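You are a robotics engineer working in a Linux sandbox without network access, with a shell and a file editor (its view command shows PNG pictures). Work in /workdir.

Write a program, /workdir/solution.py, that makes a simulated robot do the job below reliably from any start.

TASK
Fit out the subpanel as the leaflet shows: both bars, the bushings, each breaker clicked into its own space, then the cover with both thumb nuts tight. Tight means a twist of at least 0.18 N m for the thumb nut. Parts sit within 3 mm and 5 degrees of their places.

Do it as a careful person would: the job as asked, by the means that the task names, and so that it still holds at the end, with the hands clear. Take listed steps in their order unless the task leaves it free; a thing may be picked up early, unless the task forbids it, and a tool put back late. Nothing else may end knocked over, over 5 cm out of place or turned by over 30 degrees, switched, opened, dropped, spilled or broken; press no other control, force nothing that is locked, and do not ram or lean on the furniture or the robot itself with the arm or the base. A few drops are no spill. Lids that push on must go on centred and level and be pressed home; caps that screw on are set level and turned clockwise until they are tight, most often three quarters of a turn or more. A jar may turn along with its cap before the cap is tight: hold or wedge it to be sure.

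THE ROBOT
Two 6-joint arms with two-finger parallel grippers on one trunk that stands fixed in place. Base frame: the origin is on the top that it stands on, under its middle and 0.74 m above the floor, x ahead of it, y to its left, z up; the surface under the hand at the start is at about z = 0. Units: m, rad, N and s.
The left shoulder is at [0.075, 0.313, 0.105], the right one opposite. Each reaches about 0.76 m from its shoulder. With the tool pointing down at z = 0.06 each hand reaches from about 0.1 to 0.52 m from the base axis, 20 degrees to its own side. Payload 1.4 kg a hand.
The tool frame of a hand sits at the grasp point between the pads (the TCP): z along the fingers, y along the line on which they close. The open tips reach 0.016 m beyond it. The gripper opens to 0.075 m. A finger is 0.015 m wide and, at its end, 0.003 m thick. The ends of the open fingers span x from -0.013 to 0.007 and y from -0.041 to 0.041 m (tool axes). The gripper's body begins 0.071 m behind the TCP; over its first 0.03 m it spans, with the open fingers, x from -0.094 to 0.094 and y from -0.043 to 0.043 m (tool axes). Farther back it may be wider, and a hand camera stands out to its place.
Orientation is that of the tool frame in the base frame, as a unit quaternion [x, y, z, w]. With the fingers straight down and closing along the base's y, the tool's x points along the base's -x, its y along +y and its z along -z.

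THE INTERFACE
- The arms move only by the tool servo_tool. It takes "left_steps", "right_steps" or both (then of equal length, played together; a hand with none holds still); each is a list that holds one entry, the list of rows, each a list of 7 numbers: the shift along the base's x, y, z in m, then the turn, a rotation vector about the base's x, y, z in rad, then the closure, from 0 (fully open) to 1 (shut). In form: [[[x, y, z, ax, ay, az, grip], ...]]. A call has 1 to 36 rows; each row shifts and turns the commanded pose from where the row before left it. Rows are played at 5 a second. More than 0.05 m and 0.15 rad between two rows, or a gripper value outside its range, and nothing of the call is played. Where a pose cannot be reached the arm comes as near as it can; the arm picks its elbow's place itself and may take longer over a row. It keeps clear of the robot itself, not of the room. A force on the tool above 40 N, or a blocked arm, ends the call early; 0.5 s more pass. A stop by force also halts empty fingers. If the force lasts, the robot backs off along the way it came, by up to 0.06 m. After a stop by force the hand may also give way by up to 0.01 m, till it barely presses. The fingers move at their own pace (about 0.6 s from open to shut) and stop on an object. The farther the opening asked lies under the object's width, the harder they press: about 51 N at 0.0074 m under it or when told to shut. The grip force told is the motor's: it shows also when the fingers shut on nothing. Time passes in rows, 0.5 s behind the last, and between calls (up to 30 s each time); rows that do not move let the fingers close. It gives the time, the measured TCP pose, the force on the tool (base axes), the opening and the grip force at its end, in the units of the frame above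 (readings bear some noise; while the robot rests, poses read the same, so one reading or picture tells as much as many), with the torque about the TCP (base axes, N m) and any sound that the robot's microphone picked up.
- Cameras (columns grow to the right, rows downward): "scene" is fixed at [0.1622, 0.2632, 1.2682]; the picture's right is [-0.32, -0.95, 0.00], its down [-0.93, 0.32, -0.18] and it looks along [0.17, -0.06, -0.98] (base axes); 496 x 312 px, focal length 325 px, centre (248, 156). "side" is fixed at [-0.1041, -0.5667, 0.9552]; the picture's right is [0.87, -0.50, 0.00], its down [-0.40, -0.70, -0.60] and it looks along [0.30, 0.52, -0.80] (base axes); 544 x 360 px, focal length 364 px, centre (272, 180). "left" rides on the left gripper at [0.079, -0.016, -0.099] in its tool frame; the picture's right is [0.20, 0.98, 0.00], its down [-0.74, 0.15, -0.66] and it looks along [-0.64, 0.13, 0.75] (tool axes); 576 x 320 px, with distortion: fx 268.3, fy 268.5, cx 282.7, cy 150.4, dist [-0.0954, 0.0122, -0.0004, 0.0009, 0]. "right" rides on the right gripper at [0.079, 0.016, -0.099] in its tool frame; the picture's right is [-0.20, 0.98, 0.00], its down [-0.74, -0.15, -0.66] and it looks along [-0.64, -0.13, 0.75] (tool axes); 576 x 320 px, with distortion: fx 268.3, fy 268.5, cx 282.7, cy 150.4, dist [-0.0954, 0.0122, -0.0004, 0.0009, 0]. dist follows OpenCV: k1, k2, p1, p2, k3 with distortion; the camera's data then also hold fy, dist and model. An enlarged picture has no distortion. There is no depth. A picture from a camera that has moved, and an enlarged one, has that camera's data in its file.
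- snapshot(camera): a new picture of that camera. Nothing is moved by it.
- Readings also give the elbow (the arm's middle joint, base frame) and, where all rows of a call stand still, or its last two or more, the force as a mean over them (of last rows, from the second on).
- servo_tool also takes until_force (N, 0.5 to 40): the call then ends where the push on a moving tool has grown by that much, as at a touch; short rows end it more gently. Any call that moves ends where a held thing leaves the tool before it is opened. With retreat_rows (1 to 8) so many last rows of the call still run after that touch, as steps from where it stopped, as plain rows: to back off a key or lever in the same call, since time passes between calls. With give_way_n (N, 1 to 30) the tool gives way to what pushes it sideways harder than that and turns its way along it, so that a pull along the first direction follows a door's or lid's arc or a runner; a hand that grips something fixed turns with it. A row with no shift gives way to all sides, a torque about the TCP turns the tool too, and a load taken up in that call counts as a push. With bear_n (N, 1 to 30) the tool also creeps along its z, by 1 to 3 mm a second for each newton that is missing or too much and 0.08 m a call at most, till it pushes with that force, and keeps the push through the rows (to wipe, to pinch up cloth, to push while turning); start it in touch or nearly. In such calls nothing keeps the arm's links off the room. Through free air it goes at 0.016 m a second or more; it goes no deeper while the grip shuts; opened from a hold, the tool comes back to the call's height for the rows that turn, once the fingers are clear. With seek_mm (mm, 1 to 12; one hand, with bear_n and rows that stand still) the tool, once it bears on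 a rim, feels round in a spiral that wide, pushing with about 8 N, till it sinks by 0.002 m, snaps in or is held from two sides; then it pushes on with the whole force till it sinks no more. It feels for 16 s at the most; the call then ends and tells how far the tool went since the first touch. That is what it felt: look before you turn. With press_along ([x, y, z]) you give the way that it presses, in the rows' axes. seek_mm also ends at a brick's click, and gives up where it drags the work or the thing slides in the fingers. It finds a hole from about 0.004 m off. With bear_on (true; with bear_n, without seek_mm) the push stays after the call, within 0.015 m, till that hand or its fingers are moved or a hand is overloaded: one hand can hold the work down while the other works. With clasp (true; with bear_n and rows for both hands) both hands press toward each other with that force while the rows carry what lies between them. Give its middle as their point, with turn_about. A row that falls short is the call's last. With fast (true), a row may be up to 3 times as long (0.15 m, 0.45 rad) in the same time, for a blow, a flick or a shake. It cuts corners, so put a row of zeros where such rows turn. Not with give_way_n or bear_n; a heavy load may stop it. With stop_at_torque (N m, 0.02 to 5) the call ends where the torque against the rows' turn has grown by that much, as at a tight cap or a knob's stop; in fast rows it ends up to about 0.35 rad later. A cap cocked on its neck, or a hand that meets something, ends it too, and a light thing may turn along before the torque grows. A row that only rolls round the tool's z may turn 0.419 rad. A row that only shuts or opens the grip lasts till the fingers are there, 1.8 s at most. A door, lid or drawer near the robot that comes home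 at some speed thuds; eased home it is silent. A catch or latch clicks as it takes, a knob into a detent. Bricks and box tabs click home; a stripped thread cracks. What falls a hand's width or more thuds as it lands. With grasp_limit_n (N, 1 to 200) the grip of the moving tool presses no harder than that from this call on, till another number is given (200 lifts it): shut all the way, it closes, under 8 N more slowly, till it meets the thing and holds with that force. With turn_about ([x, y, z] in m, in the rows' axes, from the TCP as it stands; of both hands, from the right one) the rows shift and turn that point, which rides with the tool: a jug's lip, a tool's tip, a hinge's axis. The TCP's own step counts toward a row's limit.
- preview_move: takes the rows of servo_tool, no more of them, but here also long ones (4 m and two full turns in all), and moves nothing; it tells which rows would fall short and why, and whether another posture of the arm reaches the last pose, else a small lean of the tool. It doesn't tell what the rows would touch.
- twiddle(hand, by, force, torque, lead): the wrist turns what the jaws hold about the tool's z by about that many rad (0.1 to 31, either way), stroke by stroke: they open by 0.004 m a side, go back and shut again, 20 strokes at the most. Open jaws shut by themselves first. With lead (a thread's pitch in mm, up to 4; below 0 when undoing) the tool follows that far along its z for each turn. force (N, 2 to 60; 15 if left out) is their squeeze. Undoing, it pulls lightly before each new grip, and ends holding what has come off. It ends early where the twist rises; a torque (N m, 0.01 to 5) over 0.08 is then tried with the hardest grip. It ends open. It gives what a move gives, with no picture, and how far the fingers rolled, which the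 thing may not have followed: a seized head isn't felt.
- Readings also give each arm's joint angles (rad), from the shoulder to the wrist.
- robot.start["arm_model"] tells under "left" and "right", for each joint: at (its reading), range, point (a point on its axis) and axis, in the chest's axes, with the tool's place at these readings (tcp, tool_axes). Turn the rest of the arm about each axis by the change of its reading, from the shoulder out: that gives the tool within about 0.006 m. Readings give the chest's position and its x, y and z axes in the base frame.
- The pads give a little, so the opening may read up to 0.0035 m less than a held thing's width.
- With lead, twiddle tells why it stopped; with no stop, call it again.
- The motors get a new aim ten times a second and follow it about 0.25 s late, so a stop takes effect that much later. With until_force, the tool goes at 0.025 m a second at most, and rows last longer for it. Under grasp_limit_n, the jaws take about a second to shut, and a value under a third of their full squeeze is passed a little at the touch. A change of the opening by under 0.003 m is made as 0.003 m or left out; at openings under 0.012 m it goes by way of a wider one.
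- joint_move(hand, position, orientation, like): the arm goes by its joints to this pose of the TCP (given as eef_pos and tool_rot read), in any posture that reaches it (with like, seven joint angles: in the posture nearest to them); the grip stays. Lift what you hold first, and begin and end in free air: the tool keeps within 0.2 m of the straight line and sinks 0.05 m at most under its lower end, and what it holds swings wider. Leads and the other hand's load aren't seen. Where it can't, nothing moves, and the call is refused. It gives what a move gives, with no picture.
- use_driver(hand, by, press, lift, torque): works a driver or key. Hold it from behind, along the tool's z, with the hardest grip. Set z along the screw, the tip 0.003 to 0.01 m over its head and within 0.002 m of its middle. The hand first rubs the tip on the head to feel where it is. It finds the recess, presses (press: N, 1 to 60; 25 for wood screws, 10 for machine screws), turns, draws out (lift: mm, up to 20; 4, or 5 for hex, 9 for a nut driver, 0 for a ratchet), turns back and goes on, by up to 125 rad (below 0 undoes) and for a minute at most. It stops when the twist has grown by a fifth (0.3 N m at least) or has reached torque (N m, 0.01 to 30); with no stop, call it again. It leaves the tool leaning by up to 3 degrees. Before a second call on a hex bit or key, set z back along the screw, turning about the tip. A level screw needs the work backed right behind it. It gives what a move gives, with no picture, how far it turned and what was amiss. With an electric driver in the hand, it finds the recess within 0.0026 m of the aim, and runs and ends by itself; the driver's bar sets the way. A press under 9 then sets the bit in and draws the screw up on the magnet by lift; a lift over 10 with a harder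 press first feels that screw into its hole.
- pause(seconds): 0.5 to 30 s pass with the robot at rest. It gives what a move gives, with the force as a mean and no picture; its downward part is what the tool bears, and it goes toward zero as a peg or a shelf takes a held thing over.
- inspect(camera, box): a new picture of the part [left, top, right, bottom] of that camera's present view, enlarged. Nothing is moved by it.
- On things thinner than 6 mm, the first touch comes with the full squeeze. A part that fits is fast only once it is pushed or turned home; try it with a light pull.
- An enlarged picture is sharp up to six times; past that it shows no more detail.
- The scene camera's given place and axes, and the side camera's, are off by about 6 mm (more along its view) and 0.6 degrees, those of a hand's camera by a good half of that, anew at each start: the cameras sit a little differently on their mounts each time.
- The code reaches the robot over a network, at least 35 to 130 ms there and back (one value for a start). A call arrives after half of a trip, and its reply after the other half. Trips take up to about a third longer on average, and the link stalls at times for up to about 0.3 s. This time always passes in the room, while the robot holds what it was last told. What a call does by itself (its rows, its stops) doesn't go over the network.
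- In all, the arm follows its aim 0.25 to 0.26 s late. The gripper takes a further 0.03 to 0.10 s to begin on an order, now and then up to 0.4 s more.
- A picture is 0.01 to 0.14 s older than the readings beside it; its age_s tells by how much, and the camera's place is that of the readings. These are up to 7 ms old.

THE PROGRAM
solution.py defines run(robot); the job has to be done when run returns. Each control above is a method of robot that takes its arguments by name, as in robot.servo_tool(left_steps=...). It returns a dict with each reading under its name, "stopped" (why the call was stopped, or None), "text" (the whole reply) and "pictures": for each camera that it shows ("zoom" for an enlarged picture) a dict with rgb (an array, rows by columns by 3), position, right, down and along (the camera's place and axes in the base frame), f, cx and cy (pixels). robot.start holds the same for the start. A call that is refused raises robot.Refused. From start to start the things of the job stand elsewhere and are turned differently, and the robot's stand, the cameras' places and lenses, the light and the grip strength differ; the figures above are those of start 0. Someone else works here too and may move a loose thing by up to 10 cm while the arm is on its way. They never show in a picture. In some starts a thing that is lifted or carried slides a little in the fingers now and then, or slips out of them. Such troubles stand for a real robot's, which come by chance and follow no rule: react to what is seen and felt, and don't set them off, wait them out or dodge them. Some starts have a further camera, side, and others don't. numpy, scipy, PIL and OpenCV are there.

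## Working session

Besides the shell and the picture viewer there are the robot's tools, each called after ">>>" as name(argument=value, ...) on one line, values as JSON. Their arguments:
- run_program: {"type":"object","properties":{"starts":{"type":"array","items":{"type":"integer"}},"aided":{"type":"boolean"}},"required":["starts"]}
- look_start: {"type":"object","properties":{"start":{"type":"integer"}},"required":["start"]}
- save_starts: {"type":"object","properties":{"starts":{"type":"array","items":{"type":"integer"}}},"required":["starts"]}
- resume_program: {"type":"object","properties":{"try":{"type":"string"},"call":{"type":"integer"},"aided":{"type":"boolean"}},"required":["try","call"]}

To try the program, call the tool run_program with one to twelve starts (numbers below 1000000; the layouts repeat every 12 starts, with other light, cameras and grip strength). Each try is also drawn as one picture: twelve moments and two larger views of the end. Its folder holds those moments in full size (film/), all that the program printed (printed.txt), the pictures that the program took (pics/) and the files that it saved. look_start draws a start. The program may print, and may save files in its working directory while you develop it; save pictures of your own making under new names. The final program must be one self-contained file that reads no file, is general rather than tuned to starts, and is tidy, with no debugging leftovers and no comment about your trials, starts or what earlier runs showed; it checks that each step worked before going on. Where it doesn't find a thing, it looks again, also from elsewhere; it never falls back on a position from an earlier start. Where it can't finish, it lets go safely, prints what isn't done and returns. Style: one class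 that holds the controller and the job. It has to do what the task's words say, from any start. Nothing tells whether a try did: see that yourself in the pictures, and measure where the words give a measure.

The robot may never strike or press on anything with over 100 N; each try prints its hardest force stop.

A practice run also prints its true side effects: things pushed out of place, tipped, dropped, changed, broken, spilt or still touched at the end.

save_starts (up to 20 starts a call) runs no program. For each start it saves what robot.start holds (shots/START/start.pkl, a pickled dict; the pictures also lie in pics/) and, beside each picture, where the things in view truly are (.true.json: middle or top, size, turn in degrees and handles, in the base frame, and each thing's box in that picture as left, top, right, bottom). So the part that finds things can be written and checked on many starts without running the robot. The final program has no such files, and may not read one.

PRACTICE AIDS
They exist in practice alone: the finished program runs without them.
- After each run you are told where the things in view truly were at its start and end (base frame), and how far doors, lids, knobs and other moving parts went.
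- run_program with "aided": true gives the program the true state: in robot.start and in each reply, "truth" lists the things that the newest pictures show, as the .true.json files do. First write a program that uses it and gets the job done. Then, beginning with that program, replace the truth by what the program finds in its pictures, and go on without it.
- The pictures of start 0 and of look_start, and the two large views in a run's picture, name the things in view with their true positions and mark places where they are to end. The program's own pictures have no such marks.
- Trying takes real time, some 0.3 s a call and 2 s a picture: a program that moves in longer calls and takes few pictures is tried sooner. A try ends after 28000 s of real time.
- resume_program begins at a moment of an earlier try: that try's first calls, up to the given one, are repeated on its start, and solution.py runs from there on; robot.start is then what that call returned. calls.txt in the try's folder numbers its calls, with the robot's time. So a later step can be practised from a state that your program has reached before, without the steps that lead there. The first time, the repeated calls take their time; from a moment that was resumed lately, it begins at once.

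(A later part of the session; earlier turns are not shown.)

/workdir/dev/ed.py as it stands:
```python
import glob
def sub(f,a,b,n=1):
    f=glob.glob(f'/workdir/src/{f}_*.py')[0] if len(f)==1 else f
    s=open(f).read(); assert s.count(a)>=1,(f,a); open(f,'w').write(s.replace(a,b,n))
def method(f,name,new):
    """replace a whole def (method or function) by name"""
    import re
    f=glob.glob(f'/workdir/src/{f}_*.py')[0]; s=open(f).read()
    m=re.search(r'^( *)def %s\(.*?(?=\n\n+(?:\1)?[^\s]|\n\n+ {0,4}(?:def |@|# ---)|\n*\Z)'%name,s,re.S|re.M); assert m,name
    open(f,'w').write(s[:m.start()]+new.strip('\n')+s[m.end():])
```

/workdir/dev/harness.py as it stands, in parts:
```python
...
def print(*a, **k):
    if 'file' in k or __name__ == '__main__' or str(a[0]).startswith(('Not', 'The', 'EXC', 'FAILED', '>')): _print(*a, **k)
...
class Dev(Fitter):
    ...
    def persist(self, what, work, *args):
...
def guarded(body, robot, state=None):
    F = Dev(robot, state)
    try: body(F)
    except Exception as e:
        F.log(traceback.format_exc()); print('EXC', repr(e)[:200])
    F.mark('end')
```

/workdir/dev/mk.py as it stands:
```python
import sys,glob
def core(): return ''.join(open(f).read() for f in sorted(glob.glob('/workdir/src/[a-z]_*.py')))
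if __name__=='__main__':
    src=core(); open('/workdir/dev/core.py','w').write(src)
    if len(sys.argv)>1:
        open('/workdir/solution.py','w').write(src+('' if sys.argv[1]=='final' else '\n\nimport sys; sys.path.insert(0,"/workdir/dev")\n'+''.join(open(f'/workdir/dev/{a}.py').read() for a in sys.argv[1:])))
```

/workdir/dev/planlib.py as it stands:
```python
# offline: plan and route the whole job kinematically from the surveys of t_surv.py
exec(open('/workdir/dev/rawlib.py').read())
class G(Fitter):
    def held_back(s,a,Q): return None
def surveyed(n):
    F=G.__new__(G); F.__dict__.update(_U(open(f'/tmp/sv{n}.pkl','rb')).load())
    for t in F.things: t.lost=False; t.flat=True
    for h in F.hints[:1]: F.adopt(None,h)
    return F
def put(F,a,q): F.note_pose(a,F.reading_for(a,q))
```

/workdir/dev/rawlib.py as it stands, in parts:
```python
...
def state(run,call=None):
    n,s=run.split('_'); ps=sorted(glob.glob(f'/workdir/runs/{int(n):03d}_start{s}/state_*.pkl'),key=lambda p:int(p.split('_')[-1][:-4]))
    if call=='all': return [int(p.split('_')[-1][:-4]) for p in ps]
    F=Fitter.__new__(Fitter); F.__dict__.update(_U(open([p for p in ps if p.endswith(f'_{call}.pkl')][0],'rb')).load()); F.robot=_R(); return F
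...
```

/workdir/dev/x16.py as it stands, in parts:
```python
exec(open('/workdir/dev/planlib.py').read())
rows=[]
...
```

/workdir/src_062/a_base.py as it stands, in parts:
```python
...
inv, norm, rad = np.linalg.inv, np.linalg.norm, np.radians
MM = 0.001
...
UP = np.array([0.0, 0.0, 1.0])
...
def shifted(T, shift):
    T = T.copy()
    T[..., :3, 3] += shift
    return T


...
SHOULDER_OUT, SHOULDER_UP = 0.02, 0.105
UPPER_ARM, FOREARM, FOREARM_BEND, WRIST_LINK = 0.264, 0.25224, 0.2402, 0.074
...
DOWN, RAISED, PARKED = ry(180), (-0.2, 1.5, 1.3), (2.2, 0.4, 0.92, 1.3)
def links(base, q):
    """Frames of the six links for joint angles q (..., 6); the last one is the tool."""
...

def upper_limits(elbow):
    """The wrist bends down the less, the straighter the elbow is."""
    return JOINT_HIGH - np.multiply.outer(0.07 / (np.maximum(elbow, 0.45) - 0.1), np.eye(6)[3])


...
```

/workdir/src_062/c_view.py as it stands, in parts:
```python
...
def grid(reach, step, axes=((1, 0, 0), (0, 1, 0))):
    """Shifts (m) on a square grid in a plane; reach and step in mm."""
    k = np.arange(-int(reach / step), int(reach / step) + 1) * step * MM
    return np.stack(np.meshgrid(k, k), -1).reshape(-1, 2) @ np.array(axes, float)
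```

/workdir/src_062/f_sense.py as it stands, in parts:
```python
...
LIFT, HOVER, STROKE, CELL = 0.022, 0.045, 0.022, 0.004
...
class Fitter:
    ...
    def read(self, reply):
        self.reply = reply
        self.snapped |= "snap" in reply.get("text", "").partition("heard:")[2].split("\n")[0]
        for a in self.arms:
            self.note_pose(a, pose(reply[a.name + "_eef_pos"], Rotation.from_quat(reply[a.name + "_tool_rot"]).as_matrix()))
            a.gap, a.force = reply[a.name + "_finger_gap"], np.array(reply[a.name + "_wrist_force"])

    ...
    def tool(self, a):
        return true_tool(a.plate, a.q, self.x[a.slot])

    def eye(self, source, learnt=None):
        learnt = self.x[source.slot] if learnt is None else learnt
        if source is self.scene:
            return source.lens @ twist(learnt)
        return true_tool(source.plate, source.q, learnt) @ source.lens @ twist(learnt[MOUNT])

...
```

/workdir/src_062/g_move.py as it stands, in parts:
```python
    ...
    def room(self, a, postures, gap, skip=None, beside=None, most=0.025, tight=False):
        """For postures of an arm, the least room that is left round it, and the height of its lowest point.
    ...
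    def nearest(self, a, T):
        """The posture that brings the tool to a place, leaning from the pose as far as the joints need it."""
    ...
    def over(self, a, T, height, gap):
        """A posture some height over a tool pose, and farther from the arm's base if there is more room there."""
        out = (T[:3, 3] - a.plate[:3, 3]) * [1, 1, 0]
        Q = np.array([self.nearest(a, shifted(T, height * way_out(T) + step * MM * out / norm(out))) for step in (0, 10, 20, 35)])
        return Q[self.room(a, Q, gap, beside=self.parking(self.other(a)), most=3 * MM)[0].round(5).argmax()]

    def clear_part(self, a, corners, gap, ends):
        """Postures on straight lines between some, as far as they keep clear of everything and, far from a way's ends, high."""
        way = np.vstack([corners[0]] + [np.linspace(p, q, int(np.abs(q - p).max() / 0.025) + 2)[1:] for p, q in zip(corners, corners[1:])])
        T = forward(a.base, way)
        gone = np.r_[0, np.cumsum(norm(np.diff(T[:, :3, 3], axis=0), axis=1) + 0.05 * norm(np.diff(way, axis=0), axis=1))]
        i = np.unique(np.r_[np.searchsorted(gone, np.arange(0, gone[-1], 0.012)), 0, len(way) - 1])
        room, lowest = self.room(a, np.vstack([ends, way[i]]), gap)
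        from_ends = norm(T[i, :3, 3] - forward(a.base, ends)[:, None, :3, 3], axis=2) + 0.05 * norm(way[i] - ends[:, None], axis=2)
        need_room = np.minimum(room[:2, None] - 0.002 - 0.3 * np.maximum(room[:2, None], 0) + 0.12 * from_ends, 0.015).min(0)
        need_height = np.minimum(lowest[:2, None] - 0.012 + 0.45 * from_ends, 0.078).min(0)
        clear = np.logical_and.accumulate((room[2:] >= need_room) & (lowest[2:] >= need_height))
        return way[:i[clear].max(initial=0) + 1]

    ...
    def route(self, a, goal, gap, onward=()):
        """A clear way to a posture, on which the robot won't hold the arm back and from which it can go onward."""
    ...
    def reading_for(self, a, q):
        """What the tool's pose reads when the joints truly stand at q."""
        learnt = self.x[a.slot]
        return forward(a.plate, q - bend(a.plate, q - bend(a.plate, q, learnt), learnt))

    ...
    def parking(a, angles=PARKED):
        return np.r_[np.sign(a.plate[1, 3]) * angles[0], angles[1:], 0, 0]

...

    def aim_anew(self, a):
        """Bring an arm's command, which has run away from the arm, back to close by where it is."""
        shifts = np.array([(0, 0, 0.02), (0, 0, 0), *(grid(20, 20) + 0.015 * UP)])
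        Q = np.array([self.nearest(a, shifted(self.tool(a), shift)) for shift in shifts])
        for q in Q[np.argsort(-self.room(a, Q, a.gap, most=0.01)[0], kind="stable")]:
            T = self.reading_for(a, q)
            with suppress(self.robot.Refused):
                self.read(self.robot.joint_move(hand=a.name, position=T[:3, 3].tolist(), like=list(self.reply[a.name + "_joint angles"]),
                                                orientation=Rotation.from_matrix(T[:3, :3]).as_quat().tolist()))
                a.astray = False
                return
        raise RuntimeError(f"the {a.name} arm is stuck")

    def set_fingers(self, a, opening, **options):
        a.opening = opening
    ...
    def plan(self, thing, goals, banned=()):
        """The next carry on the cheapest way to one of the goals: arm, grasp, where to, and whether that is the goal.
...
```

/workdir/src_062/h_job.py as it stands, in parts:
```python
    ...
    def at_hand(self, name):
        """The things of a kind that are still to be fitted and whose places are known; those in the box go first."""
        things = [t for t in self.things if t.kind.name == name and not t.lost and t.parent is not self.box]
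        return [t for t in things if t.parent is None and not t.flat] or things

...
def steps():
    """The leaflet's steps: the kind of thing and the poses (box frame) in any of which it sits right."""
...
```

>>> run_program(starts=[360,361,362,363,364,365])

```text
start 360: the program ran to its end; ended at 1602 s after 1092 calls; force stops 0; side effects: none; picture: runs/062_start360/film.png
truly, at the start (base frame, m): neutral bar middle [0.49, 0.297, 0.008], turned -96.0 degrees; ground bar middle [0.596, 0.421, 0.008], turned -112.0 degrees; cable bushing middle [0.636, 0.502, 0.013], turned 3.0 degrees; cable bushing middle [0.408, 0.335, 0.013], turned 31.0 degrees; cable bushing middle [0.435, 0.181, 0.013], turned -93.0 degrees; subpanel cover middle [0.355, 0.546, 0.021], turned -97.0 degrees; orange double breaker middle [0.419, -0.171, 0.025], turned -139.0 degrees; yellow breaker middle [0.207, -0.182, 0.012], turned 104.0 degrees; white breaker middle [0.496, 0.021, 0.012], turned 27.0 degrees; blue breaker middle [0.128, 0.049, 0.012], turned -124.0 degrees; yellow breaker middle [0.274, -0.424, 0.012], turned 107.0 degrees; yellow breaker middle [0.427, 0.043, 0.012], turned 178.0 degrees; white breaker middle [0.51, -0.285, 0.012], turned -170.0 degrees; thumb nut middle [0.098, -0.182, 0.008], turned 163.0 degrees; thumb nut middle [0.502, -0.064, 0.008], turned 101.0 degrees; cable staple carton middle [0.67, -0.35, 0.035], turned -99.0 degrees
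truly, at the end (base frame, m): neutral bar middle [0.245, 0.209, 0.034], turned -90.0 degrees; ground bar middle [0.245, 0.093, 0.034], turned 90.0 degrees; cable bushing middle [0.202, 0.08, 0.049], turned -90.0 degrees; cable bushing middle [0.202, 0.22, 0.049], turned -90.0 degrees; cable bushing middle [0.202, 0.15, 0.049], turned -90.0 degrees; subpanel cover middle [0.296, 0.149, 0.073], turned -90.0 degrees; orange double breaker middle [0.321, 0.226, 0.047], turned -90.0 degrees; yellow breaker middle [0.321, 0.188, 0.047], turned -90.0 degrees; white breaker middle [0.321, 0.061, 0.047], turned -90.0 degrees; blue breaker middle [0.321, 0.137, 0.047], turned -90.0 degrees; yellow breaker middle [0.321, 0.112, 0.047], turned -90.0 degrees; yellow breaker middle [0.321, 0.087, 0.047], turned -90.0 degrees; white breaker middle [0.321, 0.163, 0.047], turned -90.0 degrees; thumb nut middle [0.26, 0.024, 0.072], turned -71.0 degrees; thumb nut middle [0.26, 0.276, 0.072], turned 8.0 degrees
Setback in fitting the white breaker: the right hand was held up: stopped in row 2 (right hand): the held thing left the tool; the commanded pose is
Setback in fitting the blue breaker: the right arm was held up on its way: stopped in row 5 (right hand): the held thing left the tool; the command
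The subpanel is fitted out.

start 361: the program ran to its end; ended at 1376 s after 961 calls; force stops 0; side effects: none; picture: runs/062_start361/film.png
truly, at the start (base frame, m): neutral bar middle [0.44, 0.288, 0.008], turned -57.0 degrees; ground bar middle [0.613, 0.47, 0.008], turned 139.0 degrees; cable bushing middle [0.473, 0.183, 0.013], turned 142.0 degrees; cable bushing middle [0.522, -0.051, 0.013], turned 61.0 degrees; cable bushing middle [0.425, 0.155, 0.013], turned -93.0 degrees; subpanel cover middle [0.29, 0.522, 0.019], turned 163.0 degrees; orange double breaker middle [0.315, -0.186, 0.025], turned -23.0 degrees; yellow breaker middle [0.236, -0.352, 0.012], turned -157.0 degrees; white breaker middle [0.44, -0.26, 0.012], turned 21.0 degrees; blue breaker middle [0.131, 0.015, 0.012], turned 39.0 degrees; yellow breaker middle [0.337, -0.294, 0.012], turned 96.0 degrees; yellow breaker middle [0.145, -0.108, 0.012], turned -101.0 degrees; white breaker middle [0.472, 0.064, 0.012], turned 53.0 degrees; thumb nut middle [0.339, -0.101, 0.008], turned 121.0 degrees; thumb nut middle [0.467, -0.026, 0.008], turned 122.0 degrees; cable staple carton middle [0.67, -0.35, 0.035], turned -99.0 degrees
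truly, at the end (base frame, m): neutral bar middle [0.245, 0.209, 0.034], turned -90.0 degrees; ground bar middle [0.244, 0.092, 0.034], turned 90.0 degrees; cable bushing middle [0.201, 0.22, 0.049], turned 90.0 degrees; cable bushing middle [0.201, 0.15, 0.049], turned 90.0 degrees; cable bushing middle [0.201, 0.08, 0.049], turned -90.0 degrees; subpanel cover middle [0.296, 0.149, 0.073], turned -90.0 degrees; orange double breaker middle [0.321, 0.226, 0.047], turned -90.0 degrees; yellow breaker middle [0.321, 0.087, 0.047], turned -90.0 degrees; white breaker middle [0.321, 0.163, 0.047], turned -90.0 degrees; blue breaker middle [0.321, 0.137, 0.047], turned -90.0 degrees; yellow breaker middle [0.321, 0.188, 0.047], turned -90.0 degrees; yellow breaker middle [0.321, 0.112, 0.047], turned -90.0 degrees; white breaker middle [0.321, 0.061, 0.047], turned -90.0 degrees; thumb nut middle [0.26, 0.276, 0.072], turned -57.0 degrees; thumb nut middle [0.26, 0.024, 0.072], turned 70.0 degrees
Setback in fitting the yellow breaker: the right arm was held up on its way: stopped in row 7 (right hand): the held thing left the tool; the command
The subpanel is fitted out.

start 362: the program ran to its end; ended at 382 s after 135 calls; force stops 0; side effects: none; picture: runs/062_start362/film.png
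truly, at the start (base frame, m): neutral bar middle [0.574, -0.076, 0.008], turned 90.0 degrees; ground bar middle [0.454, -0.141, 0.008], turned 82.0 degrees; cable bushing middle [0.433, -0.017, 0.013], turned 13.0 degrees; cable bushing middle [0.461, 0.051, 0.013], turned 51.0 degrees; cable bushing middle [0.411, -0.304, 0.013], turned 63.0 degrees; subpanel cover middle [0.285, 0.045, 0.023], turned -90.0 degrees; orange double breaker middle [0.44, -0.727, 0.025], turned 85.0 degrees; yellow breaker middle [0.254, -0.728, 0.012], turned -168.0 degrees; white breaker middle [0.156, -0.631, 0.012], turned -7.0 degrees; blue breaker middle [0.088, -0.795, 0.012], turned 29.0 degrees; yellow breaker middle [0.421, -0.581, 0.012], turned 178.0 degrees; yellow breaker middle [0.417, -0.447, 0.012], turned 137.0 degrees; white breaker middle [0.316, -0.561, 0.012], turned -104.0 degrees; thumb nut middle [0.202, -0.523, 0.008], turned 73.0 degrees; thumb nut middle [0.311, -0.484, 0.008], turned -76.0 degrees
truly, at the end (base frame, m): neutral bar middle [0.574, -0.076, 0.008], turned 90.0 degrees; ground bar middle [0.454, -0.141, 0.008], turned 82.0 degrees; cable bushing middle [0.433, -0.017, 0.013], turned 13.0 degrees; cable bushing middle [0.461, 0.051, 0.013], turned 51.0 degrees; cable bushing middle [0.411, -0.304, 0.013], turned 63.0 degrees; subpanel cover middle [0.285, 0.045, 0.023], turned -90.0 degrees; orange double breaker middle [0.44, -0.727, 0.025], turned 85.0 degrees; yellow breaker middle [0.254, -0.728, 0.012], turned -168.0 degrees; white breaker middle [0.156, -0.631, 0.012], turned -7.0 degrees; blue breaker middle [0.088, -0.795, 0.012], turned 29.0 degrees; yellow breaker middle [0.421, -0.581, 0.012], turned 178.0 degrees; yellow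 breaker middle [0.417, -0.447, 0.012], turned 137.0 degrees; white breaker middle [0.316, -0.561, 0.012], turned -104.0 degrees; thumb nut middle [0.202, -0.523, 0.008], turned 73.0 degrees; thumb nut middle [0.311, -0.484, 0.008], turned -76.0 degrees
ight arm finds no clear way
Setback in fitting the neutral bar: the right arm finds no clear way
Setback in fitting the neutral bar: the right arm finds no clear way
Setback in fitting the neutral bar: the right arm finds no clear way
Setback in fitting the neutral bar: the right arm finds no clear way
Setback in fitting the neutral bar: the right arm finds no clear way
Setback in fitting the neutral bar: the right arm finds no clear way
Setback in fitting the neutral bar: the right arm finds no clear way
Setback in fitting the neutral bar: the right arm finds no clear way
Setback in fitting the neutral bar: the right arm finds no clear way
Setback in fitting the neutral bar: the right arm finds no clear way
Setback in fitting the neutral bar: the right arm finds no clear way
Setback in fitting the neutral bar: the right arm finds no clear way
Setback in fitting the neutral bar: the right arm finds no clear way
Setback in fitting the neutral bar: the right arm finds no clear way
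Setback in withdrawing: the right arm finds no clear way
Setback in withdrawing: the right arm finds no clear way
Setback in withdrawing: the right arm finds no clear way
Setback in withdrawing: the right arm finds no clear way
Setback in withdrawing: the right arm finds no clear way
Setback in withdrawing: the right arm finds no clear way
Setback in withdrawing: the right arm finds no clear way
Setback in withdrawing: the right arm finds no clear way
Setback in withdrawing: the right arm finds no clear way
Setback in withdrawing: the right arm finds no clear way
Setback in withdrawing: the right arm finds no clear way
Setback in withdrawing: the right arm finds no clear way
Setback in withdrawing: the right arm finds no clear way
Setback in withdrawing: the right arm finds no clear way
Setback in withdrawing: the right arm finds no clear way
Setback in withdrawing: the right arm finds no clear way
Setback in withdrawing: the right arm finds no clear way
Setback in withdrawing: the right arm finds no clear way
Setback in withdrawing: the right arm finds no clear way
Setback in withdrawing: the right arm finds no clear way
Not done: fitting the neutral bar, fitting the ground bar, fitting the bushing, fitting the bushing, fitting the bushing, fitting the orange breaker, fitting the yellow breaker, fitting the white breaker, fitting the blue breaker, fitting the yellow breaker, fitting the yellow breaker, fitting the white breaker, fitting the cover, fitting the nut, fitting the nut

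start 363: the program ran to its end; ended at 1621 s after 1063 calls; force stops 0; side effects: none; picture: runs/062_start363/film.png
truly, at the start (base frame, m): neutral bar middle [0.534, 0.368, 0.008], turned 103.0 degrees; ground bar middle [0.537, 0.525, 0.008], turned 130.0 degrees; cable bushing middle [0.317, 0.323, 0.013], turned -128.0 degrees; cable bushing middle [0.455, 0.23, 0.013], turned 176.0 degrees; cable bushing middle [0.519, 0.181, 0.013], turned -113.0 degrees; subpanel cover middle [0.295, 0.536, 0.023], turned -134.0 degrees; orange double breaker middle [0.355, -0.218, 0.025], turned 88.0 degrees; yellow breaker middle [0.129, 0.07, 0.012], turned -168.0 degrees; white breaker middle [0.428, 0.035, 0.012], turned 55.0 degrees; blue breaker middle [0.46, -0.089, 0.012], turned 91.0 degrees; yellow breaker middle [0.214, -0.349, 0.012], turned 161.0 degrees; yellow breaker middle [0.429, 0.138, 0.012], turned -124.0 degrees; white breaker middle [0.125, -0.105, 0.012], turned 156.0 degrees; thumb nut middle [0.452, -0.219, 0.008], turned 157.0 degrees; thumb nut middle [0.284, -0.087, 0.008], turned -52.0 degrees; cable staple carton middle [0.67, -0.35, 0.035], turned -99.0 degrees
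truly, at the end (base frame, m): neutral bar middle [0.243, 0.208, 0.034], turned -90.0 degrees; ground bar middle [0.243, 0.093, 0.034], turned 90.0 degrees; cable bushing middle [0.202, 0.08, 0.049], turned 90.0 degrees; cable bushing middle [0.201, 0.22, 0.049], turned 90.0 degrees; cable bushing middle [0.201, 0.15, 0.049], turned -90.0 degrees; subpanel cover middle [0.296, 0.15, 0.073], turned -90.0 degrees; orange double breaker middle [0.321, 0.226, 0.047], turned -90.0 degrees; yellow breaker middle [0.321, 0.112, 0.047], turned -90.0 degrees; white breaker middle [0.321, 0.061, 0.047], turned -90.0 degrees; blue breaker middle [0.321, 0.137, 0.047], turned -90.0 degrees; yellow breaker middle [0.321, 0.188, 0.047], turned -90.0 degrees; yellow breaker middle [0.321, 0.087, 0.047], turned -90.0 degrees; white breaker middle [0.321, 0.163, 0.047], turned -90.0 degrees; thumb nut middle [0.26, 0.024, 0.072], turned -175.0 degrees; thumb nut middle [0.26, 0.276, 0.072], turned 118.0 degrees
Setback in fitting the neutral bar: the left hand was held up: stopped in row 2 (left hand): the held thing left the tool; the commanded pose is n
Setback in fitting the yellow breaker: the left arm was held up on its way: stopped in row 1 (left hand): the held thing left the tool; the commanded
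Setback in fitting the yellow breaker: the yellow breaker is not where it was
The subpanel is fitted out.

start 364: the program ran to its end; ended at 1512 s after 1122 calls; force stops 0; side effects: none; picture: runs/062_start364/film.png
truly, at the start (base frame, m): neutral bar middle [0.479, 0.205, 0.008], turned 137.0 degrees; ground bar middle [0.573, 0.001, 0.008], turned -132.0 degrees; cable bushing middle [0.404, -0.226, 0.013], turned -79.0 degrees; cable bushing middle [0.463, -0.38, 0.013], turned 79.0 degrees; cable bushing middle [0.298, -0.529, 0.013], turned -107.0 degrees; subpanel cover middle [0.368, 0.081, 0.019], turned -4.0 degrees; orange double breaker middle [0.052, -0.497, 0.025], turned 60.0 degrees; yellow breaker middle [0.198, -0.499, 0.013], turned -73.0 degrees; white breaker middle [0.184, -0.632, 0.012], turned -153.0 degrees; blue breaker middle [0.391, -0.488, 0.012], turned 48.0 degrees; yellow breaker middle [0.312, -0.669, 0.012], turned -86.0 degrees; yellow breaker middle [0.165, -0.854, 0.012], turned 143.0 degrees; white breaker middle [0.338, -0.826, 0.012], turned -142.0 degrees; thumb nut middle [0.071, -0.644, 0.008], turned 68.0 degrees; thumb nut middle [0.39, -0.571, 0.008], turned -138.0 degrees; leaflet middle [0.612, -0.313, 0.133], turned -85.0 degrees
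truly, at the end (base frame, m): neutral bar middle [0.195, -0.243, 0.034], turned 90.0 degrees; ground bar middle [0.193, -0.359, 0.034], turned 90.0 degrees; cable bushing middle [0.151, -0.3, 0.049], turned -90.0 degrees; cable bushing middle [0.152, -0.37, 0.049], turned 90.0 degrees; cable bushing middle [0.152, -0.23, 0.049], turned 90.0 degrees; subpanel cover middle [0.245, -0.3, 0.073], turned -90.0 degrees; orange double breaker middle [0.271, -0.224, 0.047], turned -90.0 degrees; yellow breaker middle [0.271, -0.338, 0.047], turned -90.0 degrees; white breaker middle [0.271, -0.287, 0.047], turned -90.0 degrees; blue breaker middle [0.271, -0.313, 0.047], turned -90.0 degrees; yellow breaker middle [0.271, -0.262, 0.047], turned -90.0 degrees; yellow breaker middle [0.271, -0.363, 0.047], turned -90.0 degrees; white breaker middle [0.271, -0.389, 0.047], turned -90.0 degrees; thumb nut middle [0.21, -0.174, 0.072], turned 108.0 degrees; thumb nut middle [0.21, -0.426, 0.072], turned 120.0 degrees
Setback in fitting the bushing: the right arm finds no clear way
Setback in fitting the bushing: the right arm finds no clear way
Setback in fitting the orange breaker: the orange breaker is not where it was
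Setback in fitting the blue breaker: the right arm was held up on its way: stopped in row 22 (right hand): the held thing left the tool; the comman
The subpanel is fitted out.

start 365: the program ran to its end; ended at 1448 s after 1056 calls; force stops 0; side effects: none; picture: runs/062_start365/film.png
truly, at the start (base frame, m): neutral bar middle [0.458, -0.16, 0.008], turned 118.0 degrees; ground bar middle [0.551, 0.065, 0.008], turned -98.0 degrees; cable bushing middle [0.444, -0.245, 0.013], turned 2.0 degrees; cable bushing middle [0.479, -0.084, 0.013], turned -41.0 degrees; cable bushing middle [0.301, -0.517, 0.013], turned -69.0 degrees; subpanel cover middle [0.407, 0.174, 0.023], turned -35.0 degrees; orange double breaker middle [0.381, -0.548, 0.025], turned -175.0 degrees; yellow breaker middle [0.482, -0.331, 0.012], turned 105.0 degrees; white breaker middle [0.503, -0.779, 0.012], turned 31.0 degrees; blue breaker middle [0.261, -0.627, 0.012], turned 36.0 degrees; yellow breaker middle [0.181, -0.86, 0.012], turned 178.0 degrees; yellow breaker middle [0.37, -0.705, 0.012], turned 163.0 degrees; white breaker middle [0.138, -0.706, 0.012], turned 132.0 degrees; thumb nut middle [0.259, -0.866, 0.008], turned -21.0 degrees; thumb nut middle [0.151, -0.524, 0.008], turned -63.0 degrees; leaflet middle [0.662, -0.437, 0.133], turned -94.0 degrees
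truly, at the end (base frame, m): ground bar middle [0.244, -0.358, 0.034], turned 91.0 degrees; cable bushing middle [0.201, -0.23, 0.049], turned 90.0 degrees; cable bushing middle [0.202, -0.3, 0.049], turned -90.0 degrees; cable bushing middle [0.202, -0.37, 0.049], turned -90.0 degrees; subpanel cover middle [0.295, -0.301, 0.073], turned -90.0 degrees; orange double breaker middle [0.321, -0.224, 0.047], turned -90.0 degrees; yellow breaker middle [0.321, -0.262, 0.047], turned -90.0 degrees; white breaker middle [0.321, -0.389, 0.047], turned -90.0 degrees; blue breaker middle [0.321, -0.313, 0.047], turned -90.0 degrees; yellow breaker middle [0.321, -0.363, 0.047], turned -90.0 degrees; yellow breaker middle [0.321, -0.338, 0.047], turned -90.0 degrees; white breaker middle [0.321, -0.287, 0.047], turned -90.0 degrees; thumb nut middle [0.26, -0.426, 0.072], turned 152.0 degrees; thumb nut middle [0.26, -0.174, 0.072], turned 28.0 degrees
The subpanel is fitted out.
```

```bash
cd /workdir/runs/062_start362; uniq -c printed.txt | cut -c1-150; ls . pics | head -30 | tr '\n' ' '; ls pics | wc -l; awk '{k=$4; if(k==p){n++}else{if(p)printf("%s:%s x%d; ",f,p,n); n=1; f=$1"@"$2}; p=k} END{printf("%s:%s x%d\n",f,p,n)}' calls.txt
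```

```text
      1 Setback in fitting the neutral bar: the right arm was held up on its way: None
     19 Setback in fitting the neutral bar: the right arm finds no clear way
     20 Setback in withdrawing: the right arm finds no clear way
      1 Not done: fitting the neutral bar, fitting the ground bar, fitting the bushing, fitting the bushing, fitting the bushing, fitting the orange b
.: calls.txt film film.png pics printed.txt solution.py  pics: 000_left.json 000_left.png 000_right.json 000_right.png 000_scene.json 000_scene.png 000_side.json 000_side.png 001_zoom.json 001_zoom.png 002_zoom.json 002_zoom.png 003_zoom.json 003_zoom.png 004_zoom.json 004_zoom.png 005_zoom.json 005_zoom.png 006_zoom.json 006_zoom.png 007_zoom.json 164
1@0.1:inspect x9; 10@19.4:servo_tool x2; 12@24.6:inspect x9; 21@38.6:servo_tool x2; 23@40.7:inspect x1; 24@48.0:servo_tool x1; 25@48.1:inspect x1; 26@51.3:servo_tool x1; 27@51.4:inspect x1; 28@56.3:servo_tool x1; 29@56.3:inspect x1; 30@62.3:servo_tool x1; 31@62.4:inspect x1; 32@67.3:servo_tool x1; 33@67.4:inspect x1; 34@76.1:servo_tool x3; 37@83.5:inspect x1; 38@91.3:servo_tool x1; 39@91.4:inspect x1; 40@95.1:servo_tool x1; 41@95.2:inspect x1; 42@99.0:servo_tool x1; 43@99.1:inspect x1; 44@105.6:servo_tool x1; 45@105.7:inspect x1; 46@109.8:servo_tool x1; 47@109.9:inspect x1; 48@112.3:servo_tool x1; 49@112.4:inspect x1; 50@114.6:servo_tool x1; 51@114.7:inspect x1; 52@120.1:servo_tool x1; 53@120.2:inspect x9; 62@129.9:servo_tool x2; 64@134.6:inspect x9; 73@141.6:servo_tool x2; 75@144.9:inspect x9; 84@153.5:servo_tool x2; 86@158.1:inspect x9; 95@168.6:servo_tool x2; 97@173.4:inspect x1; 98@198.3:servo_tool x2; 100@200.7:inspect x9; 109@207.6:servo_tool x3; 112@221.7:joint_move x1; 113@253.3:servo_tool x20
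```

View /workdir/runs/062_start362/film.png

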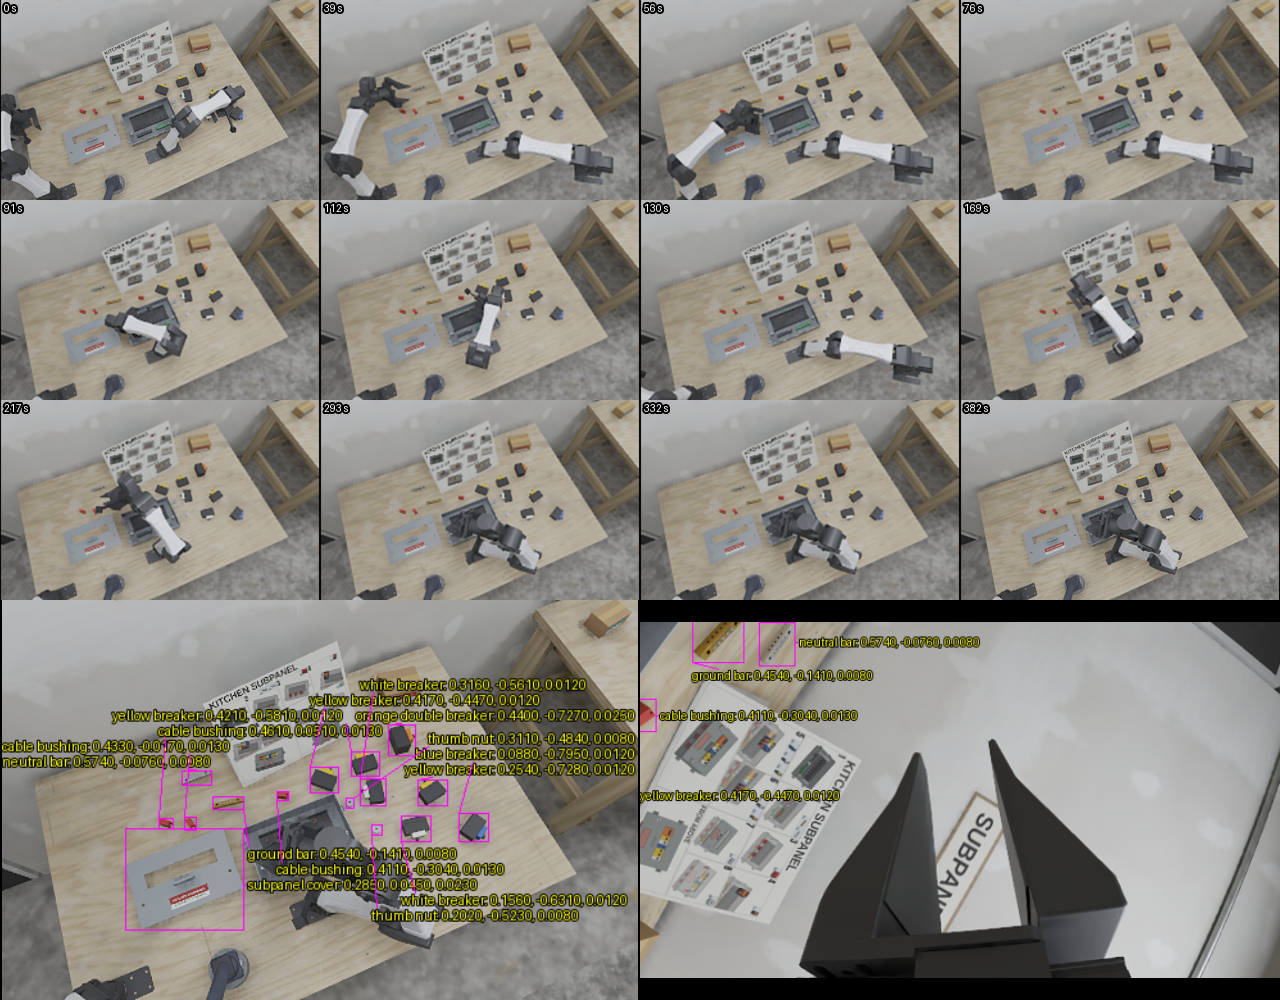

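```bash
cd /workdir/dev; cat > first.py <<'E'
def body(F):
    F.SAME = 2
    F.persist('finding the things', F.prepare); name, seats = steps()[0]
    F.persist('fitting the ' + name, F.fit_out, name, seats); F.cal()
def run(robot): guarded(body, robot)
E
python3 mk.py harness first; sed -n '98,116p' ../runs/062_start362/calls.txt | tr '\n' ';'
```

```text
98 198.3 s servo_tool;99 200.7 s servo_tool;100 200.7 s inspect;101 200.9 s inspect;102 201.0 s inspect;103 201.1 s inspect;104 201.2 s inspect;105 201.3 s inspect;106 201.4 s inspect;107 201.5 s inspect;108 201.6 s inspect;109 207.6 s servo_tool;110 216.8 s servo_tool;111 220.1 s servo_tool;112 221.7 s joint_move;113 253.3 s servo_tool;114 259.8 s servo_tool;115 266.4 s servo_tool;116 273.0 s servo_tool;
```

>>> run_program(starts=[362], aided=true)

```text
start 362: the program ran to its end; ended at 295 s after 165 calls; force stops 0; side effects: none; picture: runs/063_start362/film.png
truly, at the start (base frame, m): neutral bar middle [0.574, -0.076, 0.008], turned 90.0 degrees; ground bar middle [0.454, -0.141, 0.008], turned 82.0 degrees; cable bushing middle [0.433, -0.017, 0.013], turned 13.0 degrees; cable bushing middle [0.461, 0.051, 0.013], turned 51.0 degrees; cable bushing middle [0.411, -0.304, 0.013], turned 63.0 degrees; subpanel cover middle [0.285, 0.045, 0.023], turned -90.0 degrees; orange double breaker middle [0.44, -0.727, 0.025], turned 85.0 degrees; yellow breaker middle [0.254, -0.728, 0.012], turned -168.0 degrees; white breaker middle [0.156, -0.631, 0.012], turned -7.0 degrees; blue breaker middle [0.088, -0.795, 0.012], turned 29.0 degrees; yellow breaker middle [0.421, -0.581, 0.012], turned 178.0 degrees; yellow breaker middle [0.417, -0.447, 0.012], turned 137.0 degrees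; white breaker middle [0.316, -0.561, 0.012], turned -104.0 degrees; thumb nut middle [0.202, -0.523, 0.008], turned 73.0 degrees; thumb nut middle [0.311, -0.484, 0.008], turned -76.0 degrees
truly, at the end (base frame, m): neutral bar middle [0.194, -0.242, 0.034], turned -90.0 degrees; ground bar middle [0.454, -0.141, 0.008], turned 82.0 degrees; cable bushing middle [0.433, -0.017, 0.013], turned 13.0 degrees; cable bushing middle [0.461, 0.051, 0.013], turned 51.0 degrees; cable bushing middle [0.411, -0.304, 0.013], turned 63.0 degrees; subpanel cover middle [0.285, 0.045, 0.023], turned -90.0 degrees; orange double breaker middle [0.44, -0.727, 0.025], turned 85.0 degrees; yellow breaker middle [0.254, -0.728, 0.012], turned -168.0 degrees; white breaker middle [0.156, -0.631, 0.012], turned -7.0 degrees; blue breaker middle [0.088, -0.795, 0.012], turned 29.0 degrees; yellow breaker middle [0.421, -0.581, 0.012], turned 178.0 degrees; yellow breaker middle [0.417, -0.447, 0.012], turned 137.0 degrees; white breaker middle [0.316, -0.561, 0.012], turned -104.0 degrees; thumb nut middle [0.202, -0.523, 0.008], turned 73.0 degrees; thumb nut middle [0.311, -0.484, 0.008], turned -76.0 degrees; leaflet middle [0.608, -0.397, 0.133], turned -82.0 degrees
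```

```bash
cd /workdir/dev; awk '$1>=90 && $1<=120' /workdir/runs/063_start362/log.txt | grep -v "  obs \|PIC" | cut -c1-200 | head -20; cat > probe.py <<'E'
import numpy as np
def run(robot):
    s=robot.start
    print('>',np.round(s['right_eef_pos'],3),np.round(s['right_tool_rot'],3),np.round(s['right_joint angles'],3),s['right_finger_gap'])
    print('>',[l[:300] for l in s['text'].split('\n') if not l.startswith(('left_','right_','chest','time'))])
E
cp probe.py ../solution.py
```

```text
  95   172   mv l 26 [-195.8 647.0 231.7] miss [-0.3 0.9 0.6][0.2 0.2 0.2] F [-2 1 1] gap 75.0    
  96   177   mv r 20 [534.9 -89.9 157.0] miss [-2.5 -1.6 0.2][0.6 0.2 -0.6] F [-2 -2 -1] gap 75.0    
  97   177   ADOPT neutral bar [575 -76 0] up [0.0 -0.0 1.0] score 1.91
  97   177 STEP getting at the things
  97   177 == MARK done getting at the things real 192 cpu 71 pics 69 rss 793
  97   177 == MARK done finding the things real 192 cpu 71 pics 69 rss 793
  97   177 STEP fitting the neutral bar
  99   205   mv r 45 [-194.3 -640.5 232.4] miss [2.7 2.6 -0.9][0.7 0.1 0.6] F [-2 -2 2] gap 75.0    
 108   205 TAKE neutral bar right axis 1 odd lean 13 [574 -77 -0]
 109   212   mv r 1 [-195.4 -641.2 233.7] miss [-1.0 -0.5 1.6][-0.2 0.1 -0.1] F [1 2 -2] gap 29.7    
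 111   224   mv r 65 [126.6 -161.3 428.6] miss [-427.1 -88.6 360.9][8.3 -59.2 61.7] F [0 0 -1] gap 29.7    
 111   224   TEXT [0.431 -0.741 1.357 1.356 -0.357 1.000] [0.340 -0.735 0.000 1.349 1.374 1.131 0.960] ['right hand out of reach, approached as far as the arm can: row 9 (row 9: joint 4 at its end (1 
 111   224 !! TROUBLE fitting the neutral bar RuntimeError('the right arm was held up on its way: None')
 111   224 RECOVER
 113   231   mv r 29 [-193.9 -644.3 234.3] miss [3.2 -1.2 0.9][-0.3 0.1 -0.6] F [1 0 0] gap 29.7    
```

>>> resume_program(try="062_start362", call=111)

```text
start 362: the program ran to its end; ended at 220 s after 0 calls; force stops 0; side effects: none; picture: runs/064_start362/film.png
truly, at the start (base frame, m): neutral bar middle [0.574, -0.076, 0.008], turned 90.0 degrees; ground bar middle [0.454, -0.141, 0.008], turned 82.0 degrees; cable bushing middle [0.433, -0.017, 0.013], turned 13.0 degrees; cable bushing middle [0.461, 0.051, 0.013], turned 51.0 degrees; cable bushing middle [0.411, -0.304, 0.013], turned 63.0 degrees; subpanel cover middle [0.285, 0.045, 0.023], turned -90.0 degrees; orange double breaker middle [0.44, -0.727, 0.025], turned 85.0 degrees; yellow breaker middle [0.254, -0.728, 0.012], turned -168.0 degrees; white breaker middle [0.156, -0.631, 0.012], turned -7.0 degrees; blue breaker middle [0.088, -0.795, 0.012], turned 29.0 degrees; yellow breaker middle [0.421, -0.581, 0.012], turned 178.0 degrees; yellow breaker middle [0.417, -0.447, 0.012], turned 137.0 degrees; white breaker middle [0.316, -0.561, 0.012], turned -104.0 degrees; thumb nut middle [0.202, -0.523, 0.008], turned 73.0 degrees; thumb nut middle [0.311, -0.484, 0.008], turned -76.0 degrees
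truly, at the end (base frame, m): neutral bar middle [0.574, -0.076, 0.008], turned 90.0 degrees; ground bar middle [0.454, -0.141, 0.008], turned 82.0 degrees; cable bushing middle [0.433, -0.017, 0.013], turned 13.0 degrees; cable bushing middle [0.461, 0.051, 0.013], turned 51.0 degrees; cable bushing middle [0.411, -0.304, 0.013], turned 63.0 degrees; subpanel cover middle [0.285, 0.045, 0.023], turned -90.0 degrees; orange double breaker middle [0.44, -0.727, 0.025], turned 85.0 degrees; yellow breaker middle [0.254, -0.728, 0.012], turned -168.0 degrees; white breaker middle [0.156, -0.631, 0.012], turned -7.0 degrees; blue breaker middle [0.088, -0.795, 0.012], turned 29.0 degrees; yellow breaker middle [0.421, -0.581, 0.012], turned 178.0 degrees; yellow breaker middle [0.417, -0.447, 0.012], turned 137.0 degrees; white breaker middle [0.316, -0.561, 0.012], turned -104.0 degrees; thumb nut middle [0.202, -0.523, 0.008], turned 73.0 degrees; thumb nut middle [0.311, -0.484, 0.008], turned -76.0 degrees
> [ 0.131 -0.172  0.424] [0.077 0.827 0.437 0.346] [ 0.808 -0.737  0.     1.325  1.372  1.569  0.995] 0.0297
> ["right hand out of reach, approached as far as the arm can: row 13 (row 13: the arm can't take that pose from this posture; short by 0.04 m and 0.122 rad)", "right joints allow a turn about the tool's z of: [0.873, 0.0]"]
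```

>>> resume_program(try="062_start362", call=112)

```text
start 362: the program ran to its end; ended at 221 s after 0 calls; force stops 0; side effects: none; picture: runs/065_start362/film.png
truly, at the start (base frame, m): neutral bar middle [0.574, -0.076, 0.008], turned 90.0 degrees; ground bar middle [0.454, -0.141, 0.008], turned 82.0 degrees; cable bushing middle [0.433, -0.017, 0.013], turned 13.0 degrees; cable bushing middle [0.461, 0.051, 0.013], turned 51.0 degrees; cable bushing middle [0.411, -0.304, 0.013], turned 63.0 degrees; subpanel cover middle [0.285, 0.045, 0.023], turned -90.0 degrees; orange double breaker middle [0.44, -0.727, 0.025], turned 85.0 degrees; yellow breaker middle [0.254, -0.728, 0.012], turned -168.0 degrees; white breaker middle [0.156, -0.631, 0.012], turned -7.0 degrees; blue breaker middle [0.088, -0.795, 0.012], turned 29.0 degrees; yellow breaker middle [0.421, -0.581, 0.012], turned 178.0 degrees; yellow breaker middle [0.417, -0.447, 0.012], turned 137.0 degrees; white breaker middle [0.316, -0.561, 0.012], turned -104.0 degrees; thumb nut middle [0.202, -0.523, 0.008], turned 73.0 degrees; thumb nut middle [0.311, -0.484, 0.008], turned -76.0 degrees
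truly, at the end (base frame, m): neutral bar middle [0.574, -0.076, 0.008], turned 90.0 degrees; ground bar middle [0.454, -0.141, 0.008], turned 82.0 degrees; cable bushing middle [0.433, -0.017, 0.013], turned 13.0 degrees; cable bushing middle [0.461, 0.051, 0.013], turned 51.0 degrees; cable bushing middle [0.411, -0.304, 0.013], turned 63.0 degrees; subpanel cover middle [0.285, 0.045, 0.023], turned -90.0 degrees; orange double breaker middle [0.44, -0.727, 0.025], turned 85.0 degrees; yellow breaker middle [0.254, -0.728, 0.012], turned -168.0 degrees; white breaker middle [0.156, -0.631, 0.012], turned -7.0 degrees; blue breaker middle [0.088, -0.795, 0.012], turned 29.0 degrees; yellow breaker middle [0.421, -0.581, 0.012], turned 178.0 degrees; yellow breaker middle [0.417, -0.447, 0.012], turned 137.0 degrees; white breaker middle [0.316, -0.561, 0.012], turned -104.0 degrees; thumb nut middle [0.202, -0.523, 0.008], turned 73.0 degrees; thumb nut middle [0.311, -0.484, 0.008], turned -76.0 degrees
> [ 0.132 -0.197  0.424] [0.096 0.819 0.428 0.369] [ 1.089 -0.777  0.     1.304  1.435  1.894  1.107] 0.0297
> []
```

```bash
cd /workdir/dev; export OMP_NUM_THREADS=1 OPENBLAS_NUM_THREADS=1; grep -m1 "111 .*TEXT" ../runs/063_start362/log.txt | cut -c100-520; python3 - <<'E'
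from ed import *
sub('a','''def upper_limits(elbow):''','''def wrist_out(q):
    """How far the wrist stands out from the first joint's axis. The servo cannot lead it across that axis."""
    angles = np.cumsum(q[..., 1:4], -1) - [0, FOREARM_BEND, 0]
    return SHOULDER_OUT + np.sin(angles) @ [UPPER_ARM, FOREARM, WRIST_LINK]


def upper_limits(elbow):''')
sub('g','''        clear = np.logical_and.accumulate((room[2:] >= need_room) & (lowest[2:] >= need_height))
''','''        need_out = np.minimum(wrist_out(ends)[:, None] - 0.015 + 0.15 * from_ends, 0.1).min(0)
        clear = np.logical_and.accumulate((room[2:] >= need_room) & (lowest[2:] >= need_height) & (wrist_out(way[i]) >= need_out))
''')
method('g','aim_anew','''    def aim_anew(self, a):
        """Bring an arm's command, which has run away, back to the arm: close by, or in an easy posture if the hand is high up."""
        easy = [np.r_[self.reply[a.name + "_joint angles"][0], RAISED, 0, 0]] * int(a.read[2, 3] > 0.25)
        shifts = np.array([(0, 0, 0.02), (0, 0, 0), *(grid(20, 20) + 0.015 * UP)])
        Q = np.array(easy + [self.nearest(a, shifted(self.tool(a), shift)) for shift in shifts])
        for q in Q[np.argsort(-self.room(a, Q, a.gap, most=0.01)[0], kind="stable")]:
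            T, like = self.reading_for(a, q), np.r_[q[:2], 0, q[2:4], q[4] + np.pi / 2, q[5]]
            with suppress(self.robot.Refused):
                self.read(self.robot.joint_move(hand=a.name, position=T[:3, 3].tolist(), like=like.tolist(),
                                                orientation=Rotation.from_matrix(T[:3, :3]).as_quat().tolist()))
                a.astray = False
                return
        raise RuntimeError(f"the {a.name} arm is stuck")
''')
E
python3 mk.py harness first; grep -h "TEXT" ../runs/06[01]*/log.txt | cut -c18-120 | head -5; cat > x15.py <<'E'
exec(open('/workdir/dev/planlib.py').read())
q=np.array([0.3,-0.5,1.5,1.0,0.3,0.2]); print(wrist_out(q),norm(links(np.eye(4),q)[5][:2,3]))
F=state('63_362',97); F.__class__=G; F.banned=[]
th=F.at_hand('neutral bar')[0]; S=steps()
for a in F.arms: put(F,a,F.parking(a))
for seed in range(6):
    F.rng=np.random.default_rng(seed); c=F.plan(th,[F.box.T@s for s in S[0][1]]); a=c.arm; g=c.grasp; t=time.time(); q=F.over(a,th.T@g.pick,HOVER,g.opening)
    try: w=F.route(a,q,g.opening); print(a.name,g.odd,'%.1f'%c.cost,_f(q),'room %.0f'%(F.room(a,q[None],g.opening)[0][0]/MM),len(w),'out %.3f'%wrist_out(w).min(),'%.1fs'%(time.time()-t))
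    except RuntimeError as e: print(a.name,e,time.time()-t)
E
python3 x15.py
```

```text
60] ['right hand out of reach, approached as far as the arm can: row 9 (row 9: joint 4 at its end (1 is at the shoulder); short by 0.01 m and 0.07 rad)', "right joints allow a turn about the tool's z of: [0.0, 0.0]"]
 [-1.877 0.482 1.632 1.402 -0.122 0.322] [-1.878 0.482 0.000 1.632 1.401 1.449 0.323] ["right joints al
 [-2.216 -0.756 2.521 0.708 -0.882 -0.787] [-2.217 -0.754 0.000 2.520 0.709 0.688 -0.789] ["right joint
 [0.315 0.264 1.668 1.192 -0.165 1.624] [0.316 0.264 0.000 1.669 1.190 1.405 1.623] ["right joints allo
 [-1.881 0.479 1.632 1.399 -0.123 0.315] [-1.880 0.482 0.000 1.630 1.401 1.447 0.316] ["right joints al
 [-2.258 -0.730 2.499 0.745 -0.915 -0.847] [-2.258 -0.730 0.000 2.499 0.745 0.654 -0.848] ["right joint
0.13445664270597937 0.13445664270597943
right True 5.5 [0.4 1.0 0.6 1.3 0.0 1.9] room 7 207 out 0.122 1.3s
right True 5.5 [0.3 1.0 0.7 1.3 -0.1 1.9] room 8 257 out 0.117 1.1s
right True 5.6 [0.4 1.0 0.7 1.3 0.1 1.9] room 8 233 out 0.216 1.1s
right True 5.6 [0.3 1.0 0.6 1.3 -0.1 1.9] room 8 237 out 0.161 0.8s
right True 5.6 [0.4 1.0 0.7 1.3 0.1 1.9] room 7 212 out 0.206 1.5s
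right True 5.6 [0.4 1.0 0.7 1.3 -0.0 1.9] room 12 202 out 0.101 1.7s
```

```bash
cd /workdir/dev; grep -H "TEXT" ../runs/05[789]*/log.txt ../runs/06[01]*/log.txt | grep -v 059_start328 | grep "out of reach\|would meet\|held" | sed 's/.*runs\///; s/\/log.txt//; s/\] \[[^]]*\] \[/] /; s/hand out of reach, approached as far as the arm can//; s/", "[a-z]* joints allow.*//; s/'"'"', "[a-z]* joints allow.*//' | cut -c1-230 | head -14; awk '$1>=603 && $1<=609' /workdir/runs/061_start351/log.txt | grep -v "  obs \|PIC" | cut -c1-260
```

```text
061_start351: 607   921   TEXT [-1.270 -0.357 1.182 4.351 0.191 -1.637] "right : row 1 (row 1: the arm can't take that pose from this posture; short by 0.02 m and 0.122 rad)
 603   908   mv r 2 [70.7 110.1 45.5] miss [0.1 -0.4 -3.2][-0.0 0.0 0.0] F [0 -2 -2] gap 39.4    
 604   908   in hand vs grasp [-0.6 -0.0 0.1][-0.0 -0.1 -0.0]
 604   908 PUT [140 -91 0]
 607   921   mv r 87 [-59.3 -188.1 656.1] miss [-185.8 -94.5 549.5][-1.5 -131.7 70.2] F [-0 -0 -0] gap 39.4    
 607   921   TEXT [-1.270 -0.357 1.182 4.351 0.191 -1.637] [1.662 -0.628 0.000 1.148 0.560 1.194 1.606] ["right hand out of reach, approached as far as the arm can: row 1 (row 1: the arm can't take that pose from this posture; short by 0.02 m and 0.122 rad)", 
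 607   921 !! TROUBLE fitting the yellow breaker RuntimeError('the right arm was held up on its way: None')
 607   921 RECOVER
```

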